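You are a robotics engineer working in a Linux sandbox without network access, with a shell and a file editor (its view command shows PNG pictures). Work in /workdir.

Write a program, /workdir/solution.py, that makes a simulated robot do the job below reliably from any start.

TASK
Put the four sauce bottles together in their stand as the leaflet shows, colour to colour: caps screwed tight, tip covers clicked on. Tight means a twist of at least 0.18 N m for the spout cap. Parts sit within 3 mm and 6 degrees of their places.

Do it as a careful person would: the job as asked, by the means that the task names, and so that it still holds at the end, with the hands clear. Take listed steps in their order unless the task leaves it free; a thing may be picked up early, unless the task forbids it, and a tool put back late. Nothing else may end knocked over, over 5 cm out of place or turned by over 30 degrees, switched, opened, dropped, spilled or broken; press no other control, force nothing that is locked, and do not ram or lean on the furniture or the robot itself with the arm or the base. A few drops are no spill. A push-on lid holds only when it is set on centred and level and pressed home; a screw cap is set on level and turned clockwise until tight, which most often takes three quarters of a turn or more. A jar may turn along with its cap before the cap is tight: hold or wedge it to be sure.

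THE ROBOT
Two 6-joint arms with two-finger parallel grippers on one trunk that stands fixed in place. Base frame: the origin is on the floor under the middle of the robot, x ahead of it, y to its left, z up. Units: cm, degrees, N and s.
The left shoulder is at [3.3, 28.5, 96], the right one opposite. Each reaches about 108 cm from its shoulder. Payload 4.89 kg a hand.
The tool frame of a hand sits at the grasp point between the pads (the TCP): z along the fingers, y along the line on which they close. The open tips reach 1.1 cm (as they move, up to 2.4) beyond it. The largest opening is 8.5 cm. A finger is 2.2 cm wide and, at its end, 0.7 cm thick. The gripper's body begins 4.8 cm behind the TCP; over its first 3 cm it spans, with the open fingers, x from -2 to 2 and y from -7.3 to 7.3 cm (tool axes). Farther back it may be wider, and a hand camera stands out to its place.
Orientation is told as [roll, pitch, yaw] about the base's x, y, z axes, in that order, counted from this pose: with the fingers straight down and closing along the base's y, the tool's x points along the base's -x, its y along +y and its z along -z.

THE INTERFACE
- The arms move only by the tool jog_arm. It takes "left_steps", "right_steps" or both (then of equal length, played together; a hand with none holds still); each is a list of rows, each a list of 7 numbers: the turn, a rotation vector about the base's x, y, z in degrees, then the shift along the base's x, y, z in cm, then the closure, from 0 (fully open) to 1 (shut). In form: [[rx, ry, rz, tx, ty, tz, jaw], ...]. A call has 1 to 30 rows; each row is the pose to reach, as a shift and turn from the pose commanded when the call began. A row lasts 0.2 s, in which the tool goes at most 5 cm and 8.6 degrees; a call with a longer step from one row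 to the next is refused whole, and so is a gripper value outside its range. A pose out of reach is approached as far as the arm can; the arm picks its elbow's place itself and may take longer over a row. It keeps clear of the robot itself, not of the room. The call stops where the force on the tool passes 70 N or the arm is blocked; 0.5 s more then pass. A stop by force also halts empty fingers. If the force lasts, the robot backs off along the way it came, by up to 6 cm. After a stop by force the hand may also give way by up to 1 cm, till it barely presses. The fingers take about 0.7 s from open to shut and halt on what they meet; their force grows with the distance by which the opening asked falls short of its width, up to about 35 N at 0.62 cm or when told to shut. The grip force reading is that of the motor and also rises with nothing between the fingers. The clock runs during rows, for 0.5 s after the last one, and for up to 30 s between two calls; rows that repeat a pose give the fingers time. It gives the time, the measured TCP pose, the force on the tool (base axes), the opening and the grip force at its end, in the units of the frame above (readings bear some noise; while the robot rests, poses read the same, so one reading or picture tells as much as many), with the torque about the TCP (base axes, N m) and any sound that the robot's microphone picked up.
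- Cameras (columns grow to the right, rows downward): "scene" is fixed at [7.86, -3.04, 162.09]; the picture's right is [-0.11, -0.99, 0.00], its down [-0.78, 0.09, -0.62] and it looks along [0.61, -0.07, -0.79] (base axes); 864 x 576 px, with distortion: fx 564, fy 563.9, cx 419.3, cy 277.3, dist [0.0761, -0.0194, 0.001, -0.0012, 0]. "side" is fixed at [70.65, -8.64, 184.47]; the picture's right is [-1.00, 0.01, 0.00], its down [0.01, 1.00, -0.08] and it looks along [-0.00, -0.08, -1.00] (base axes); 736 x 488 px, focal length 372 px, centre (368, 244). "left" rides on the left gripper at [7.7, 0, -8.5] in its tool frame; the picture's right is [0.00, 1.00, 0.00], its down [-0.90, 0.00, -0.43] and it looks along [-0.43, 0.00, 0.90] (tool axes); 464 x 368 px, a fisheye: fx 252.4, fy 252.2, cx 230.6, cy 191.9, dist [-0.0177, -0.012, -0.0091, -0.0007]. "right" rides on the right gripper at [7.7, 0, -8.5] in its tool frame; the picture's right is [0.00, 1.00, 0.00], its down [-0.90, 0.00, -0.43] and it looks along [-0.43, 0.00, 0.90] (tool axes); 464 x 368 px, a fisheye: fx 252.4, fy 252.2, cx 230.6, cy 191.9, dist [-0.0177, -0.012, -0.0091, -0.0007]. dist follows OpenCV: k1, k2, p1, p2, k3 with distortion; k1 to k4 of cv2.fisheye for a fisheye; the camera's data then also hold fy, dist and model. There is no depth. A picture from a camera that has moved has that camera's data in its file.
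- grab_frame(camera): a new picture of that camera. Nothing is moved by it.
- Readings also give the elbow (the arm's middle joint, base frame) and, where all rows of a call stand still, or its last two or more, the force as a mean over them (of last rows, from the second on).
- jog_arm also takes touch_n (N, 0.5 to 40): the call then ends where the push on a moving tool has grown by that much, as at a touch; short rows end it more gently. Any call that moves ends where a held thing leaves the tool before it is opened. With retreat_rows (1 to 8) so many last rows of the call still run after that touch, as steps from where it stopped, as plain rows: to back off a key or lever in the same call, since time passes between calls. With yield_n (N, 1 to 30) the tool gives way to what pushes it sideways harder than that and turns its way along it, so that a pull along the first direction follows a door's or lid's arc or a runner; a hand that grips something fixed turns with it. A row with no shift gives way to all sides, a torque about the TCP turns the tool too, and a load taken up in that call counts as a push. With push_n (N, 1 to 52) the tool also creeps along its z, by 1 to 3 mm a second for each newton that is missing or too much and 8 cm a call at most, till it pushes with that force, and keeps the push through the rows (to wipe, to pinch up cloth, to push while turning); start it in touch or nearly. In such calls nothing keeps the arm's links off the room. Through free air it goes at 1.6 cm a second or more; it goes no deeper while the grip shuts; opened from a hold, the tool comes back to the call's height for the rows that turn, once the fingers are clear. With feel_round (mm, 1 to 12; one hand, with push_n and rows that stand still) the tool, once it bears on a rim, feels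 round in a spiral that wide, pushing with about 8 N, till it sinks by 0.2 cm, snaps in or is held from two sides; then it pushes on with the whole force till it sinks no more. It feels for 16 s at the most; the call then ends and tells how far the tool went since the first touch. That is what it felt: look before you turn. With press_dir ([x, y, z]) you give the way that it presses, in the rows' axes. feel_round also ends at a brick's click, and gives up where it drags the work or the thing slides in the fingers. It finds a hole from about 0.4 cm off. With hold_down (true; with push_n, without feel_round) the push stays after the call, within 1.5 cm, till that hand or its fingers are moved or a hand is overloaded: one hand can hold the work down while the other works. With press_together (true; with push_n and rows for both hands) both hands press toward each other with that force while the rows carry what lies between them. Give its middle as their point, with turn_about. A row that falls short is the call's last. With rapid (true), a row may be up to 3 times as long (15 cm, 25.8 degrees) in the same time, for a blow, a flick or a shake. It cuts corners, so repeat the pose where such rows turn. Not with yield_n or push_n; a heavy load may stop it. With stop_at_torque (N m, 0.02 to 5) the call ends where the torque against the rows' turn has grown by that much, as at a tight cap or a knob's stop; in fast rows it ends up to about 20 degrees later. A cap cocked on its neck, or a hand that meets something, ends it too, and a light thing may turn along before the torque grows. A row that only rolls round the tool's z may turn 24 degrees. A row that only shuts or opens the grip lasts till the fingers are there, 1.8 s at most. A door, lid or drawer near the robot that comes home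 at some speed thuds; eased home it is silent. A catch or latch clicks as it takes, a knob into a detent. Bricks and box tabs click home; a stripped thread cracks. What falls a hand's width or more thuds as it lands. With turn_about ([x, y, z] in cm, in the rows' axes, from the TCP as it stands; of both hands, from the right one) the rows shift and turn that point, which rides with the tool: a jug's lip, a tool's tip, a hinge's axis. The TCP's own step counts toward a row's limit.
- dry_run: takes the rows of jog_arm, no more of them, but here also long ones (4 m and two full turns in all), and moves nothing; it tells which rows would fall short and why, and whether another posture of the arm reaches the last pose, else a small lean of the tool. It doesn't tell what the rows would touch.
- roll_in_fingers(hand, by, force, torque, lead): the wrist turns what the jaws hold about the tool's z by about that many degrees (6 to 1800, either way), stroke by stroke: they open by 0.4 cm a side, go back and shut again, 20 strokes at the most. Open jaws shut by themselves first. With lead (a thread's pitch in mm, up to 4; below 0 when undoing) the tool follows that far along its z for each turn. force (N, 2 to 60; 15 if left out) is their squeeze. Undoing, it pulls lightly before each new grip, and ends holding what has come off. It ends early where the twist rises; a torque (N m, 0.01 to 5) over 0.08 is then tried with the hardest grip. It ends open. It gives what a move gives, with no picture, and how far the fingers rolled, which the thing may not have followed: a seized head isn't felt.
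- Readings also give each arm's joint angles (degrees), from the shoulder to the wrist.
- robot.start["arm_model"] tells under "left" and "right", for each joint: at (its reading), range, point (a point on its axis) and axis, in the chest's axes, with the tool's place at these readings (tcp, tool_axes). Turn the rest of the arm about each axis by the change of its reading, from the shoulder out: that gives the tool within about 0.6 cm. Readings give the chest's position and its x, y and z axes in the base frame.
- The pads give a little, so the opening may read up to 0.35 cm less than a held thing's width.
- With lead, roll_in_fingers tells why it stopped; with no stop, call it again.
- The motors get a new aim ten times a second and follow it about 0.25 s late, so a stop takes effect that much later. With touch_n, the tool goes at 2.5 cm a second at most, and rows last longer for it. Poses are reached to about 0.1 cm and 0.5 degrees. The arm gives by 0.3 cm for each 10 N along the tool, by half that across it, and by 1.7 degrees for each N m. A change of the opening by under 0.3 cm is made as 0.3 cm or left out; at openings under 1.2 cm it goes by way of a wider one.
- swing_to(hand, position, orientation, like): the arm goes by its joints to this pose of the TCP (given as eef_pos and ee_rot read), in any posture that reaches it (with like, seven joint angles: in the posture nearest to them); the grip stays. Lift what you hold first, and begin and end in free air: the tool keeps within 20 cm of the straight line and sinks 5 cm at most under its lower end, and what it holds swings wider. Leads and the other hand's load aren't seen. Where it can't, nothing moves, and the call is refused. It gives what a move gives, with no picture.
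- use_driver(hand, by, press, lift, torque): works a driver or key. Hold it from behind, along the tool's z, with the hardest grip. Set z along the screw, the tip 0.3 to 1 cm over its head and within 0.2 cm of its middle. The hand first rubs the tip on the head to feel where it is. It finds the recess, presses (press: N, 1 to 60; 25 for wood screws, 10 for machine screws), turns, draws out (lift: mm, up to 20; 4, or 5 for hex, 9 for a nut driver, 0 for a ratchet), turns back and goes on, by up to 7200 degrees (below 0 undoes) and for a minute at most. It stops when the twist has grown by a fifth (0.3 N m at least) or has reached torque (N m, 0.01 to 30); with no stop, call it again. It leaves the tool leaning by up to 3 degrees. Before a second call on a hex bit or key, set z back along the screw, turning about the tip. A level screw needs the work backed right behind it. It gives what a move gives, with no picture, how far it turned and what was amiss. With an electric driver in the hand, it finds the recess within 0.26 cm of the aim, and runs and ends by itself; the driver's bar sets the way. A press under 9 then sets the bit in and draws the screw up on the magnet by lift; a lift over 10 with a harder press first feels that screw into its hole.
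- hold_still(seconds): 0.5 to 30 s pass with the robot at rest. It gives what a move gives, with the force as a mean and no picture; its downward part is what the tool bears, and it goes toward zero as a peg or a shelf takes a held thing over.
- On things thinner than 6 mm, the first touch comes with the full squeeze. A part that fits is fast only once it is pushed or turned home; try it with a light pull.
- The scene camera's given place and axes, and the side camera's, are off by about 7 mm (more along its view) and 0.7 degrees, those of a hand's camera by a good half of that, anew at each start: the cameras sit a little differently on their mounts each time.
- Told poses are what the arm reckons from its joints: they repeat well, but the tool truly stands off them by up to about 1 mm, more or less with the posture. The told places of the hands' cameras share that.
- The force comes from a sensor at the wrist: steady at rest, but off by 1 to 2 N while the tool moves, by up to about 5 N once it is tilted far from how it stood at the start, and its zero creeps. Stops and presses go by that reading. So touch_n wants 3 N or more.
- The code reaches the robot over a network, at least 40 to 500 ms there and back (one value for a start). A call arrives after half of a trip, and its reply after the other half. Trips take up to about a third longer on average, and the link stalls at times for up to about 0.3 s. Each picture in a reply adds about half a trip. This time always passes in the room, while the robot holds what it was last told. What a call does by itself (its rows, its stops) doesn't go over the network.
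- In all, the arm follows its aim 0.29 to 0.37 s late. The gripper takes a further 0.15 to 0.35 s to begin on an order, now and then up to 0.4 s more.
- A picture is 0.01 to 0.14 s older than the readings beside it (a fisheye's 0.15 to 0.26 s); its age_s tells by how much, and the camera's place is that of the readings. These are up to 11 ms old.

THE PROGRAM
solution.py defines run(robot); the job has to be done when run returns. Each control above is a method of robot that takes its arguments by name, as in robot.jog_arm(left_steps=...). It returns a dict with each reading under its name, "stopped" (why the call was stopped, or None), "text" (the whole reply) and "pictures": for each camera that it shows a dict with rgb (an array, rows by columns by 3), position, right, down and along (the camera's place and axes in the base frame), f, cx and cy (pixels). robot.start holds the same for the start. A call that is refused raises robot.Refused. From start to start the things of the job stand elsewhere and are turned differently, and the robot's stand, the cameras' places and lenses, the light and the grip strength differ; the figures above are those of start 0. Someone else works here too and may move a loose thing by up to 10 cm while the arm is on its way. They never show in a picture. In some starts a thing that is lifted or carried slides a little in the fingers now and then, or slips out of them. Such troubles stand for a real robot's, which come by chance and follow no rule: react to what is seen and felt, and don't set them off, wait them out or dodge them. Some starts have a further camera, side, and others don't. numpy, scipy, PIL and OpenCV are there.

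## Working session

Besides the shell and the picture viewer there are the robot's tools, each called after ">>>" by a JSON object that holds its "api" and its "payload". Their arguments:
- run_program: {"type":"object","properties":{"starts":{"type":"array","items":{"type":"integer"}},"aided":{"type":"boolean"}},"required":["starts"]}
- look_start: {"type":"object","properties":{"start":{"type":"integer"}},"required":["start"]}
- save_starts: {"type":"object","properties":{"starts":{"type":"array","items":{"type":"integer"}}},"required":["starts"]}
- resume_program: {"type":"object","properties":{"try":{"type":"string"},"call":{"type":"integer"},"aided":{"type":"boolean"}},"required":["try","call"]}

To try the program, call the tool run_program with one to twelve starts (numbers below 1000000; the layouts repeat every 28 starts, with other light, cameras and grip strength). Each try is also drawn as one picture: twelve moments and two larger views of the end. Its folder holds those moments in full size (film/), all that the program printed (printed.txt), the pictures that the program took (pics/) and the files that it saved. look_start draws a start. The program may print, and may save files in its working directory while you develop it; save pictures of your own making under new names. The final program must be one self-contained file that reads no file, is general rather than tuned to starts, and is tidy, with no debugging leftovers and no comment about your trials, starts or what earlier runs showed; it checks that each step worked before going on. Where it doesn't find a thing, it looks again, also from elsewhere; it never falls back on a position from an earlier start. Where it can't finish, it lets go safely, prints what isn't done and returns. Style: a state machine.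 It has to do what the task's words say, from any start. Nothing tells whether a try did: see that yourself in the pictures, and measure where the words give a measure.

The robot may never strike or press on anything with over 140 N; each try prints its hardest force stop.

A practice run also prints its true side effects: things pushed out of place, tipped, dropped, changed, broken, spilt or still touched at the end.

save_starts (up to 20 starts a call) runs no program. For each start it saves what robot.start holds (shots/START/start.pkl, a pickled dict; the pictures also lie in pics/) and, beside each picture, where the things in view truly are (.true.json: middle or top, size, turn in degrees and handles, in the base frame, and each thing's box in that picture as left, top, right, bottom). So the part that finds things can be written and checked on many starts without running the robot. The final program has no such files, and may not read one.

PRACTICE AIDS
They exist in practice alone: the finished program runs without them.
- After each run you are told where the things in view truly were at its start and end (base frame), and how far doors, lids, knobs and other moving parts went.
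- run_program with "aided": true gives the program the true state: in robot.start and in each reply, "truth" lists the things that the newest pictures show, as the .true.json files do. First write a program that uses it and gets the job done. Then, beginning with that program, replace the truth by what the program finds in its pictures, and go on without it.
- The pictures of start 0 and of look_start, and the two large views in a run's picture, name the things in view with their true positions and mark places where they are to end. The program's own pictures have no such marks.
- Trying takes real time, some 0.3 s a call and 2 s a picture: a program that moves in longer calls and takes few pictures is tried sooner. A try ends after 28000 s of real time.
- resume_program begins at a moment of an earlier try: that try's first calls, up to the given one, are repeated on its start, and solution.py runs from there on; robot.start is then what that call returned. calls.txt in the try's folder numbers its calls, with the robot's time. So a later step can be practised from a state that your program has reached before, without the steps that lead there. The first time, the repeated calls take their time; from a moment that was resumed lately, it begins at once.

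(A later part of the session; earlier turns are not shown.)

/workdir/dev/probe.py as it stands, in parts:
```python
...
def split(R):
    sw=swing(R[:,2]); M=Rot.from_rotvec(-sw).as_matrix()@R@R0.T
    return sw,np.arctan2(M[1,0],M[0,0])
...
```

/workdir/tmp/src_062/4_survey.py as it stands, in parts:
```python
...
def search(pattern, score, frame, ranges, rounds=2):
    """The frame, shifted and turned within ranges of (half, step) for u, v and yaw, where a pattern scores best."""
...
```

>>> {"api": "resume_program", "payload": {"try": "062_start101", "call": 473, "aided": true}}

```text
start 101: the program ran to its end; ended at 1117 s after 52 calls; force stops 0; side effects: sauce berry cap is still touched; picture: runs/063_start101/film.png
truly, at the start (base frame, cm): bottle stand middle [65.4, -5.9, 74.4], turned -45.0 degrees; chocolate bottle middle [46.9, 17.7, 79.1], turned -45.0 degrees; neck seal middle [38.0, 16.0, 73.6], turned -45.0 degrees; drip valve middle [65.5, -21.1, 73.0], turned -163.0 degrees; caramel bottle middle [57.8, 36.4, 78.5], turned 93.0 degrees; neck seal middle [44.4, 9.6, 73.6], turned -45.0 degrees; drip valve middle [86.5, -27.5, 73.6], turned -45.0 degrees; berry bottle middle [42.6, -10.0, 78.5], turned -136.0 degrees; neck seal middle [36.6, 8.2, 73.6], turned -45.0 degrees; drip valve middle [51.5, -19.4, 73.0], turned -90.0 degrees; mint bottle middle [80.7, -3.4, 78.5], turned -2.0 degrees; neck seal middle [43.7, 1.8, 73.6], turned -45.0 degrees; drip valve middle [64.7, -31.6, 73.0], turned 85.0 degrees; spout cap middle [105.0, -33.7, 73.7], turned -161.0 degrees; tip cover middle [69.0, -34.4, 72.7], turned 77.0 degrees; spout cap middle [76.7, -41.1, 74.2], turned -19.0 degrees
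truly, at the end (base frame, cm): bottle stand middle [65.4, -5.9, 74.4], turned -45.0 degrees; chocolate bottle middle [58.4, 2.3, 79.5], turned -167.0 degrees; neck seal middle [68.9, -8.0, 88.0], turned 133.0 degrees; drip valve middle [63.5, -2.7, 86.3], turned 135.0 degrees; caramel bottle middle [63.4, -2.7, 79.5], turned 32.0 degrees; neck seal middle [63.4, -2.8, 84.4], turned 117.0 degrees; drip valve middle [58.5, 2.3, 86.3], turned -121.0 degrees; berry bottle middle [68.7, -8.0, 83.1], turned -120.0 degrees; neck seal middle [73.4, -12.8, 84.5], turned 32.0 degrees; drip valve middle [73.4, -12.9, 86.3], turned -45.0 degrees; mint bottle middle [73.4, -12.9, 79.5], turned 13.0 degrees; neck seal middle [58.4, 2.3, 84.4], turned -76.0 degrees; drip valve middle [68.9, -8.0, 89.9], turned 130.0 degrees; spout cap middle [58.4, 2.3, 87.4], turned -39.0 degrees; tip cover middle [69.0, -34.4, 72.7], turned 77.0 degrees; spout cap middle [63.4, -2.7, 87.4], turned 46.0 degrees
-1.5] T [ 0.26  0.29 -0.01] 4.49 None 1084.4 []
8 above [-0.2   0.12  1.86] [-0.1  1.5 45.3] F [ 3.3 -2.3 -0.3] T [-0.16 -0.3   0.02] 4.49 None 1086.7 []
8 down  [-0.21  0.11  1.17] [ 0.   1.5 45.3] F [ 3.  -2.5  0. ] T [-0.1  -0.04  0.01] 4.49 stopped in row 10 (right hand): the force on the tool changed by as much as was asked; the commanded pose now lies on the row's line, as far along as the tool got 1089.3 []
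8 back  [-0.2   0.07  1.57] [ 0.   1.5 45.3] F [ 2.9 -2.2 -1.9] T [-0.31 -0.34  0.01] 4.49 None 1090.7 []
9 above [-0.04 -0.3   1.89] [ 0.7  0.9 45.3] F [-1.4  1.7 -1.5] T [0.25 0.21 0.  ] 4.49 None 1093.0 []
9 down  [-0.04 -0.26  1.17] [ 0.5  0.9 45.3] F [-1.3  0.8  0.4] T [0.23 0.16 0.02] 4.49 stopped in row 9 (right hand): the force on the tool changed by as much as was asked; the commanded pose now lies on the row's line, as far along as the tool got 1095.4 []
9 back  [-0.01 -0.28  1.63] [ 0.7  0.9 45.3] F [-0.7  0.4 -1.9] T [0.39 0.33 0.01] 4.49 None 1096.6 []
10 above [0.09 0.3  1.95] [ 0.2  1.3 45.3] F [ 1.  -2.3 -1.4] T [-0.11  0.03  0.01] 4.49 None 1098.9 []
10 down  [0.01 0.3  1.22] [ 0.1  1.3 45.3] F [ 0.9 -1.1  0.2] T [0.05 0.08 0.01] 4.49 stopped in row 9 (right hand): the force on the tool changed by as much as was asked; the commanded pose now lies on the row's line, as far along as the tool got 1101.4 []
10 back  [0.   0.28 1.69] [ 0.2  1.3 45.3] F [ 1.7 -1.8 -1.9] T [-0.2  -0.11  0.01] 4.49 None 1102.6 []
11 above [-0.33 -0.12  1.93] [ 0.3  1.4 45.3] F [ 1.9 -0.4 -0.2] T [-0.01 -0.08  0.02] 4.49 None 1105.0 []
11 down  [-0.29 -0.15  1.16] [ 0.4  1.5 45.3] F [ 1.3 -0.6 -0.2] T [0.18 0.02 0.  ] 4.49 stopped in row 10 (right hand): the force on the tool changed by as much as was asked; the commanded pose now lies on the row's line, as far along as the tool got 1107.6 []
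11 back  [-0.33 -0.11  1.63] [ 0.2  1.5 45.3] F [ 2.1 -0.9 -0.9] T [0.04 0.   0.01] 4.49 None 1108.8 []
12 above [ 0.19 -0.13  1.89] [ 0.9  1.  45.4] F [-3.   2.3 -0.5] T [0.36 0.47 0.01] 4.49 None 1111.1 []
12 down  [ 0.24 -0.13  1.19] [ 0.9  0.8 45.4] F [-1.2  1.8  0.8] T [0.21 0.38 0.02] 4.49 stopped in row 9 (right hand): the force on the tool changed by as much as was asked; the commanded pose now lies on the row's line, as far along as the tool got 1113.6 []
12 back  [ 0.21 -0.12  1.61] [ 0.7  0.9 45.4] F [-1.5  2.2 -2.1] T [0.33 0.38 0.  ] 4.49 None 1115.0 []
lifted [ 0.27 -0.21  4.76] [ 0.2  0.8 45.4] F [-1.2  1.  -0.2] T [0.34 0.32 0.  ] 4.49 None 1116.4 []
```

```bash
cd /workdir; sed 's/stopped in row \([0-9]*\).*got/row \1/' runs/063_start101/printed.txt | cut -c1-260; grep -h "set_on.*touch_n" runs/0[345]*/trace.txt | grep " -2.25 " | wc -l; sed -n 1,44p dev/src/2_parts*
```

```text
t: 1047.8
left_eef_pos: [29.97, 55.01, 112.01]
left_ee_rot: [-0.1, 0.2, 0.1]
left_wrist_force: [0.0, 0.3, 0.2]
left_wrist_torque: [-0.02, 0.02, -0.02]
left_opening: 6.01
left_finger_force: 0.1
left_joint angles: [-57.8, -35.9, 0.0, 117.3, 81.3, 90.1, -57.7]
left_elbow: [-6.72, 20.6, 130.4]
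right_eef_pos: [68.66, -7.67, 89.48]
right_ee_rot: [0.3, 1.1, 45.4]
right_wrist_force: [0.3, -0.8, -0.3]
right_wrist_torque: [0.13, 0.05, 0.01]
right_opening: 4.49
right_finger_force: 37.0
right_joint angles: [18.0, 36.2, 0.0, 78.6, 113.6, 90.2, -27.4]
right_elbow: [29.61, -33.6, 130.3]
right joints allow a turn about the tool's z of: [200.0, -140.0]
chest position: [0.01, -0.01, 96.0]
chest axes: [[1.0, 0.0, 0.0], [0.0, 1.0, 0.0], [0.0, 0.0, 1.0]]
start [0.  0.  1.9] [ 0.3  1.1 45.4] F [ 0.3 -0.8 -0.3] T [0.13 0.05 0.01] 4.49 None 1047.8 []
0 above [0.  0.  1.9] [ 0.3  1.1 45.4] F [ 0.3 -0.8 -0.3] T [0.13 0.05 0.01] 4.49 None 1047.8 []
0 down  [ 0.01 -0.01  1.64] [ 0.3  1.2 45.4] F [ 0.4 -1.   2.1] T [0.08 0.13 0.02] 4.49 row 7 1049.9 []
0 back  [-0.01 -0.03  2.02] [ 0.3  1.1 45.4] F [ 0.7 -0.4 -1. ] T [0.07 0.11 0.01] 4.49 None 1051.3 []
1 above [0.22 0.   1.92] [ 0.3  1.1 45.4] F [ 0.2 -0.3 -0.6] T [0.05 0.06 0.01] 4.49 None 1052.4 []
1 down  [0.19 0.02 1.64] [ 0.3  1.1 45.4] F [0.6 0.  1.7] T [0.01 0.15 0.01] 4.49 row 7 1054.4 []
1 back  [0.17 0.02 2.04] [ 0.3  1.1 45.4] F [ 0.9 -0.4 -1.1] T [ 0.06  0.14 -0.02] 4.49 None 1055.8 []
2 above [-0.1   0.17  1.92] [ 0.3  1.1 45.4] F [ 0.2 -0.6 -1.2] T [ 0.09  0.05 -0.01] 4.49 None 1056.9 []
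2 down  [-0.07  0.12  1.7 ] [ 0.3  1.1 45.3] F [ 0.3 -0.3  0.9] T [0.01 0.06 0.01] 4.49 row 6 1058.7 []
2 back  [-0.08  0.12  2.14] [ 0.3  1.1 45.4] F [ 0.6 -0.8 -0.9] T [0.12 0.1  0.01] 4.49 None 1059.8 []
3 above [-0.09 -0.14  1.92] [ 0.3  1.1 45.4] F [-0.3 -0.1 -0.4] T [ 0.04 -0.02  0.01] 4.49 None 1061.0 []
3 down  [-0.08 -0.1   1.18] [ 0.3  1.1 45.4] F [ 0.4 -0.4  0.1] T [0.09 0.06 0.01] 4.49 row 9 1063.4 []
3 back  [-0.05 -0.11  1.67] [ 0.3  1.1 45.4] F [ 0.4 -0.9 -0.9] T [0.17 0.05 0.  ] 4.49 None 1064.7 []
4 above [0.02 0.15 1.9 ] [ 0.3  1.3 45.4] F [-0.3 -1.8 -1.7] T [0.07 0.12 0.  ] 4.49 None 1065.9 []
4 down  [0.04 0.12 1.16] [ 0.3  1.3 45.4] F [-0.2 -1.5  0.1] T [0.07 0.11 0.02] 4.49 row 9 1068.4 []
4 back  [0.02 0.12 1.69] [ 0.3  1.2 45.4] F [ 0.8 -0.6 -1. ] T [0.05 0.17 0.  ] 4.49 None 1069.5 []
5 above [-0.16  0.04  1.88] [ 0.1  1.  45.3] F [ 1.3 -0.8 -0.8] T [ 0.12 -0.01  0.01] 4.49 None 1070.7 []
5 down  [-0.17  0.    1.17] [ 0.2  0.9 45.3] F [ 1.  -0.5  0.8] T [ 0.17 -0.03  0.01] 4.49 row 9 1073.2 []
5 back  [-0.16  0.02  1.65] [ 0.2  1.1 45.4] F [ 1.3  0.  -1.1] T [-0.01  0.09  0.  ] 4.49 None 1074.6 []
6 above [ 0.08 -0.11  1.91] [ 0.5  1.2 45.4] F [-0.1  0.5 -1.4] T [0.07 0.18 0.  ] 4.49 None 1075.8 []
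6 down  [ 0.04 -0.07  1.18] [ 0.3  1.2 45.4] F [-1.3  0.1  0.4] T [0.2  0.12 0.02] 4.49 row 10 1078.3 []
6 back  [ 0.07 -0.12  1.65] [ 0.5  1.2 45.3] F [-0.7  0.8 -1.7] T [ 0.3   0.27 -0.01] 4.49 None 1079.5 []
7 above [0.26 0.16 1.94] [ 0.2  1.1 45.8] F [-1.6 -0.8 -0.7] T [0.19 0.21 0.  ] 4.49 None 1080.7 []
7 down  [0.26 0.15 1.23] [ 0.1  0.9 45.8] F [-0.5 -0.6 -0.1] T [0.23 0.15 0.02] 4.49 row 9 1083.2 []
7 back  [0.26 0.13 1.69] [ 0.3  0.9 45.8] F [-0.7  0.3 -1.5] T [ 0.26  0.29 -0.01] 4.49 None 1084.4 []
8 above [-0.2   0.12  1.86] [-0.1  1.5 45.3] F [ 3.3 -2.3 -0.3] T [-0.16 -0.3   0.02] 4.49 None 1086.7 []
8 down  [-0.21  0.11  1.17] [ 0.   1.5 45.3] F [ 3.  -2.5  0. ] T [-0.1  -0.04  0.01] 4.49 row 10 1089.3 []
8 back  [-0.2   0.07  1.57] [ 0.   1.5 45.3] F [ 2.9 -2.2 -1.9] T [-0.31 -0.34  0.01] 4.49 None 1090.7 []
9 above [-0.04 -0.3   1.89] [ 0.7  0.9 45.3] F [-1.4  1.7 -1.5] T [0.25 0.21 0.  ] 4.49 None 1093.0 []
9 down  [-0.04 -0.26  1.17] [ 0.5  0.9 45.3] F [-1.3  0.8  0.4] T [0.23 0.16 0.02] 4.49 row 9 1095.4 []
9 back  [-0.01 -0.28  1.63] [ 0.7  0.9 45.3] F [-0.7  0.4 -1.9] T [0.39 0.33 0.01] 4.49 None 1096.6 []
10 above [0.09 0.3  1.95] [ 0.2  1.3 45.3] F [ 1.  -2.3 -1.4] T [-0.11  0.03  0.01] 4.49 None 1098.9 []
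10 down  [0.01 0.3  1.22] [ 0.1  1.3 45.3] F [ 0.9 -1.1  0.2] T [0.05 0.08 0.01] 4.49 row 9 1101.4 []
10 back  [0.   0.28 1.69] [ 0.2  1.3 45.3] F [ 1.7 -1.8 -1.9] T [-0.2  -0.11  0.01] 4.49 None 1102.6 []
11 above [-0.33 -0.12  1.93] [ 0.3  1.4 45.3] F [ 1.9 -0.4 -0.2] T [-0.01 -0.08  0.02] 4.49 None 1105.0 []
11 down  [-0.29 -0.15  1.16] [ 0.4  1.5 45.3] F [ 1.3 -0.6 -0.2] T [0.18 0.02 0.  ] 4.49 row 10 1107.6 []
11 back  [-0.33 -0.11  1.63] [ 0.2  1.5 45.3] F [ 2.1 -0.9 -0.9] T [0.04 0.   0.01] 4.49 None 1108.8 []
12 above [ 0.19 -0.13  1.89] [ 0.9  1.  45.4] F [-3.   2.3 -0.5] T [0.36 0.47 0.01] 4.49 None 1111.1 []
12 down  [ 0.24 -0.13  1.19] [ 0.9  0.8 45.4] F [-1.2  1.8  0.8] T [0.21 0.38 0.02] 4.49 row 9 1113.6 []
12 back  [ 0.21 -0.12  1.61] [ 0.7  0.9 45.4] F [-1.5  2.2 -2.1] T [0.33 0.38 0.  ] 4.49 None 1115.0 []
lifted [ 0.27 -0.21  4.76] [ 0.2  0.8 45.4] F [-1.2  1.  -0.2] T [0.34 0.32 0.  ] 4.49 None 1116.4 []
117
# --------------------------------------------------------------------------------- the parts

class Shape:
    """A solid of revolution, given by its outline as (radius, height) corners."""

    STEP, BORDER = 0.04, 1.0

    def __init__(self, outline):
        self.outline = np.array(outline, float)
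        self.radius, self.height = self.outline.max(0)
        self.size = hypot(self.radius, self.height / 2)
        radii = np.arange(0, self.radius + self.BORDER, self.STEP)
        heights = np.arange(-self.BORDER, self.height + self.BORDER, self.STEP)
        closed = self.outline
        if closed[0, 0] == 0:
            closed = np.vstack([closed[1:-1], closed[-2:0:-1] * [-1, 1]])
        closed = closed.astype(np.float32)
        self.field = np.array([[-cv2.pointPolygonTest(closed, (r, h), True) for h in heights] for r in radii])
        self.limit = np.array([[0, -self.BORDER], [radii[-1], heights[-1]]])

    def distance(self, radius, height):
        """The signed distance to the surface."""
        r, h = np.minimum(radius, self.limit[1, 0]), np.clip(height, *self.limit[:, 1])
        inside = map_coordinates(self.field, [r / self.STEP, (h + self.BORDER) / self.STEP], order=1, mode="nearest")
        return inside + np.hypot(radius - r, height - h)


BOTTLE_RADIUS, BOTTLE_HEIGHT, SHOULDER, NECK_RADIUS, MOUTH_RADIUS = 2.5, 13.0, 11.2, 1.7, 1.45
LABEL_BAND = (5.7, 9.7)
SEAL_RADIUS, SEAL_CORD, SEAL_OFFSET = 2.05, 0.25, 1.88  # the last: from its middle to that of a grip on its cord
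SHAPES = {
    "bottle": Shape([(0, 0), (BOTTLE_RADIUS, 0), (BOTTLE_RADIUS, SHOULDER), (NECK_RADIUS, SHOULDER),
                     (NECK_RADIUS, BOTTLE_HEIGHT), (0, BOTTLE_HEIGHT)]),
    "seal": Shape([(SEAL_RADIUS + SEAL_CORD * cos(a), SEAL_CORD + SEAL_CORD * sin(a))
                   for a in np.radians(np.arange(0, 360, 45))]),
    "valve": Shape([(0, 0), (1.42, 0), (1.42, 0.6), (1.75, 0.6), (1.75, 0.85), (0.6, 0.85), (0.6, 1.7),
                    (0.33, 1.95), (0, 1.95)]),
    "cap": Shape([(0, 0), (2.21, 0), (2.21, 2.2), (1.6, 2.74), (1.22, 2.74), (0.57, 4.6), (0.33, 4.6), (0.33, 5.4),
                  (0, 5.5)]),
    "cover": Shape([(0, 0), (0.66, 0), (0.66, 1.48), (0.47, 1.8), (0, 1.8)]),
}
SHAPES["head"] = Shape([(0, 0), (SEAL_RADIUS + 0.1, 0), (SEAL_RADIUS + SEAL_CORD, SEAL_CORD),
                        *(SHAPES["cap"].outline[1:] + [0, 2 * SEAL_CORD])])  # a cap with the seal under it
SAUCES = ("brown", "yellow", "red", "green")
```

```bash
cd /workdir/dev; cat > hs.py <<'F'
import glob,re,collections,numpy as np
D=collections.defaultdict(list)
for f in sorted(glob.glob('/workdir/runs/*/trace.txt')):
    L=open(f).read().split('\n')
    for i,l in enumerate(L):
        if ' set_on ' in l and 'touch_n' in l:
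            row=[float(x) for x in re.search(r'\[([^\]]*)\]',l).group(1).split()]
            z=lambda s: eval(re.search(r'-> (\[[^\]]*\])',s).group(1))[2]
            try: h=z(l)-z(L[i-1])-row[5]-0.35
            except Exception: continue
            nxt=L[i+1].split()[1] if L[i+1] else ''
            extra=''
            if nxt=='run_down': extra=round(z(L[i+1])-z(l),2)
            D[row[5]].append((round(h,2),nxt,f.split('/')[3][:3],extra))
for k,v in D.items():
    print(k,len(v))
    print('  in ',sorted(h for h,n,r,e in v if n!='set_on'))
    print('  out',sorted((h,r) for h,n,r,e in v if n=='set_on'))
    if k==-2.25: print([(h,e) for h,n,r,e in sorted(v) if n=='run_down'])
F
./py hs.py
```

```text
-4.6 122
  in  [-0.4, -0.36, -0.36, -0.32, -0.08, -0.07, -0.07, -0.06, -0.06, -0.05, -0.05, -0.05, -0.05, -0.04, -0.04, -0.03, -0.03, -0.02, -0.02, -0.02, -0.02, -0.02, -0.02, -0.02, -0.02, -0.02, -0.02, -0.02, -0.01, -0.01, -0.01, -0.01, -0.01, -0.01, -0.01, -0.01, -0.01, -0.0, -0.0, -0.0, -0.0, -0.0, -0.0, -0.0, -0.0, -0.0, -0.0, -0.0, -0.0, 0.01, 0.01, 0.01, 0.01, 0.01, 0.02, 0.02, 0.02, 0.02, 0.02, 0.02, 0.02, 0.02, 0.02, 0.02, 0.02, 0.03, 0.03, 0.03, 0.03, 0.03, 0.03, 0.03, 0.03, 0.03, 0.03, 0.03, 0.04, 0.04, 0.04, 0.04, 0.04, 0.04, 0.05, 0.05, 0.05, 0.05, 0.05, 0.05, 0.05, 0.05, 0.05, 0.06, 0.06, 0.06, 0.06, 0.06, 0.06, 0.06, 0.07, 0.07, 0.07, 0.07, 0.07, 0.07, 0.07, 0.08, 0.08, 0.09, 0.09, 0.09, 0.1, 0.1, 0.11, 0.11, 0.11, 0.12, 0.12, 0.13, 0.29, 0.47, 1.49]
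  out [(2.18, '029')]
-2.8 92
  in  [1.46, 1.47, 1.48, 1.53, 1.53, 1.53, 1.54, 1.54, 1.54, 1.55, 1.55, 1.55, 1.56, 1.57, 1.57, 1.57, 1.57, 1.58, 1.58, 1.58, 1.58, 1.58, 1.58, 1.59, 1.59, 1.59, 1.6, 1.6, 1.6, 1.61, 1.61, 1.61, 1.61, 1.61, 1.61, 1.61, 1.61, 1.62, 1.62, 1.62, 1.62, 1.62, 1.62, 1.62, 1.63, 1.63, 1.63, 1.63, 1.63, 1.63, 1.64, 1.64, 1.64, 1.64, 1.64, 1.65, 1.65, 1.65, 1.65, 1.66, 1.67, 1.67, 1.67, 1.67, 1.67, 1.68, 1.68, 1.69, 1.69, 1.69, 1.69, 1.69, 1.69, 1.69, 1.7, 1.71, 1.71, 1.71, 1.73, 1.73, 1.73, 1.74, 1.76, 1.77, 1.78, 1.78, 1.79, 1.82, 1.82, 1.82, 1.84, 2.0]
  out []
-1.45 111
  in  [-0.2, -0.18, -0.16, -0.15, -0.13, -0.13, -0.13, -0.12, -0.12, -0.12, -0.12, -0.12, -0.11, -0.11, -0.11, -0.11, -0.11, -0.1, -0.1, -0.09, -0.09, -0.09, -0.09, -0.09, -0.09, -0.08, -0.08, -0.08, -0.08, -0.08, -0.07, -0.07, -0.07, -0.07, -0.07, -0.07, -0.07, -0.07, -0.07, -0.06, -0.06, -0.06, -0.06, -0.06, -0.06, -0.06, -0.05, -0.05, -0.05, -0.05, -0.04, -0.04, -0.04, -0.04, -0.03, -0.03, -0.03, -0.03, -0.02, -0.02, -0.02, -0.01, -0.01, -0.01, 0.0, -0.0, 0.0, 0.0, 0.01, 0.01, 0.01, 0.01, 0.01, 0.02, 0.02, 0.03, 0.03, 0.04, 0.04, 0.06, 0.06, 0.08, 0.08, 0.18]
  out [(0.33, '044'), (0.48, '037'), (0.52, '037'), (0.52, '037'), (0.53, '037'), (0.53, '037'), (0.54, '037'), (0.56, '037'), (0.56, '037'), (0.58, '037'), (0.59, '037'), (0.59, '037'), (0.6, '037'), (0.6, '037'), (0.61, '037'), (0.61, '037'), (0.61, '037'), (0.61, '037'), (0.62, '037'), (0.63, '037'), (0.64, '037'), (0.68, '037'), (0.68, '037'), (0.69, '037'), (0.7, '037'), (0.7, '037'), (0.71, '037')]
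-2.25 117
  in  [0.73, 0.76, 0.76, 0.77, 0.78, 0.78, 0.78, 0.79, 0.79, 0.79, 0.8, 0.81, 0.81, 0.81, 0.82, 0.83, 0.83, 0.83, 0.84, 0.84, 0.84, 0.84, 0.85, 0.85, 0.85, 0.86, 0.86, 0.87, 0.87, 0.87, 0.88, 0.89, 0.89, 0.89, 0.9, 0.9, 0.9, 0.9, 0.9, 0.91, 0.91, 0.91, 0.92, 0.92, 0.93, 0.93, 0.93, 0.93, 0.95, 0.95, 0.95, 0.96, 0.96, 0.97, 0.98, 0.98, 1.0, 1.02, 1.02, 1.05, 1.06, 1.07, 1.08, 1.08, 1.1, 1.1]
  out [(1.06, '042'), (1.11, '042'), (1.12, '042'), (1.12, '049'), (1.13, '042'), (1.13, '048'), (1.17, '042'), (1.17, '042'), (1.19, '042'), (1.19, '049'), (1.19, '049'), (1.2, '048'), (1.27, '042'), (1.3, '042'), (1.3, '042'), (1.31, '042'), (1.31, '042'), (1.31, '042'), (1.31, '049'), (1.33, '042'), (1.36, '048'), (1.37, '042'), (1.37, '042'), (1.38, '042'), (1.39, '042'), (1.39, '049'), (1.4, '042'), (1.41, '042'), (1.41, '042'), (1.42, '042'), (1.42, '042'), (1.44, '049'), (1.44, '049'), (1.45, '042'), (1.45, '042'), (1.46, '042'), (1.46, '048'), (1.47, '042'), (1.47, '049'), (1.48, '042'), (1.48, '048'), (1.49, '049'), (1.49, '049'), (1.49, '049'), (1.51, '042'), (1.51, '048'), (1.52, '049'), (1.54, '042'), (1.54, '042'), (1.57, '042'), (1.58, '042')]
[(0.73, -0.17), (0.76, -0.16), (0.76, -0.15), (0.77, -0.15), (0.78, -0.17), (0.78, -0.17), (0.78, -0.15), (0.79, -0.17), (0.79, -0.15), (0.79, -0.2), (0.8, -0.19), (0.81, -0.2), (0.81, -0.19), (0.81, -0.19), (0.82, -0.19), (0.83, -0.17), (0.83, -0.17), (0.83, -0.11), (0.84, -0.19), (0.84, -0.17), (0.84, -0.17), (0.84, -0.17), (0.85, -0.19), (0.85, -0.14), (0.85, -0.17), (0.86, -0.17), (0.86, -0.18), (0.87, -0.2), (0.87, -0.18), (0.87, -0.16), (0.88, -0.2), (0.89, -0.2), (0.89, -0.16), (0.89, -0.19), (0.9, -0.2), (0.9, -0.26), (0.9, -0.25), (0.9, -0.19), (0.9, -0.19), (0.91, -0.24), (0.91, -0.18), (0.91, -0.18), (0.92, -0.23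), (0.92, -0.16), (0.93, -0.2), (0.93, -0.19), (0.93, -0.18), (0.93, -0.18), (0.95, -0.17), (0.95, -0.2), (0.95, -0.16), (0.96, -0.17), (0.96, -0.1), (0.97, -0.17), (0.98, -0.15), (0.98, -0.21), (1.0, -0.34), (1.02, -0.36), (1.02, -0.19), (1.05, -0.21), (1.06, -0.29), (1.07, -0.32), (1.08, -0.3), (1.08, -0.34), (1.1, -0.33), (1.1, -0.3)]
-1.75 155
  in  [-0.14, -0.1, -0.08, -0.07, -0.06, -0.05, -0.05, -0.04, -0.04, -0.03, -0.03, -0.02, -0.01, -0.01, -0.01, -0.0, 0.0, -0.0, -0.0, 0.01, 0.01, 0.01, 0.02, 0.02, 0.03, 0.03, 0.03, 0.04, 0.04, 0.04, 0.04, 0.06, 0.06, 0.07, 0.07, 0.08, 0.09, 0.1, 0.1, 0.1, 0.12, 0.13, 0.13, 0.15, 0.16, 0.19, 0.19, 0.21, 0.21, 0.25, 0.26, 0.26, 0.39, 0.42, 0.5, 0.52, 0.56]
  out [(0.56, '037'), (0.57, '042'), (0.58, '049'), (0.59, '042'), (0.6, '037'), (0.6, '042'), (0.61, '037'), (0.61, '037'), (0.62, '042'), (0.63, '037'), (0.63, '037'), (0.64, '037'), (0.64, '042'), (0.64, '042'), (0.66, '037'), (0.67, '037'), (0.67, '037'), (0.69, '042'), (0.69, '042'), (0.7, '042'), (0.71, '049'), (0.72, '037'), (0.72, '037'), (0.73, '037'), (0.73, '042'), (0.74, '037'), (0.75, '037'), (0.76, '036'), (0.76, '036'), (0.76, '037'), (0.77, '037'), (0.78, '036'), (0.78, '036'), (0.78, '037'), (0.78, '037'), (0.79, '037'), (0.79, '037'), (0.79, '037'), (0.79, '037'), (0.8, '037'), (0.8, '037'), (0.81, '036'), (0.81, '036'), (0.81, '036'), (0.81, '037'), (0.81, '037'), (0.81, '037'), (0.82, '036'), (0.82, '036'), (0.82, '037'), (0.83, '037'), (0.83, '037'), (0.84, '036'), (0.84, '036'), (0.84, '037'), (0.85, '037'), (0.86, '036'), (0.86, '036'), (0.86, '036'), (0.87, '036'), (0.87, '036'), (0.87, '036'), (0.87, '037'), (0.88, '036'), (0.88, '036'), (0.88, '036'), (0.89, '036'), (0.9, '036'), (0.9, '036'), (0.91, '036'), (0.91, '036'), (0.91, '036'), (0.92, '036'),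 (0.92, '036'), (0.92, '036'), (0.93, '036'), (0.93, '036'), (0.93, '036'), (0.94, '036'), (0.95, '042'), (0.96, '036'), (0.97, '036'), (0.97, '042'), (0.98, '036'), (0.99, '042'), (1.0, '036'), (1.0, '042'), (1.01, '042'), (1.02, '042'), (1.03, '036'), (1.03, '042'), (1.04, '042'), (1.07, '042'), (1.08, '042'), (1.11, '042'), (1.13, '042'), (1.16, '042'), (1.23, '042')]
```

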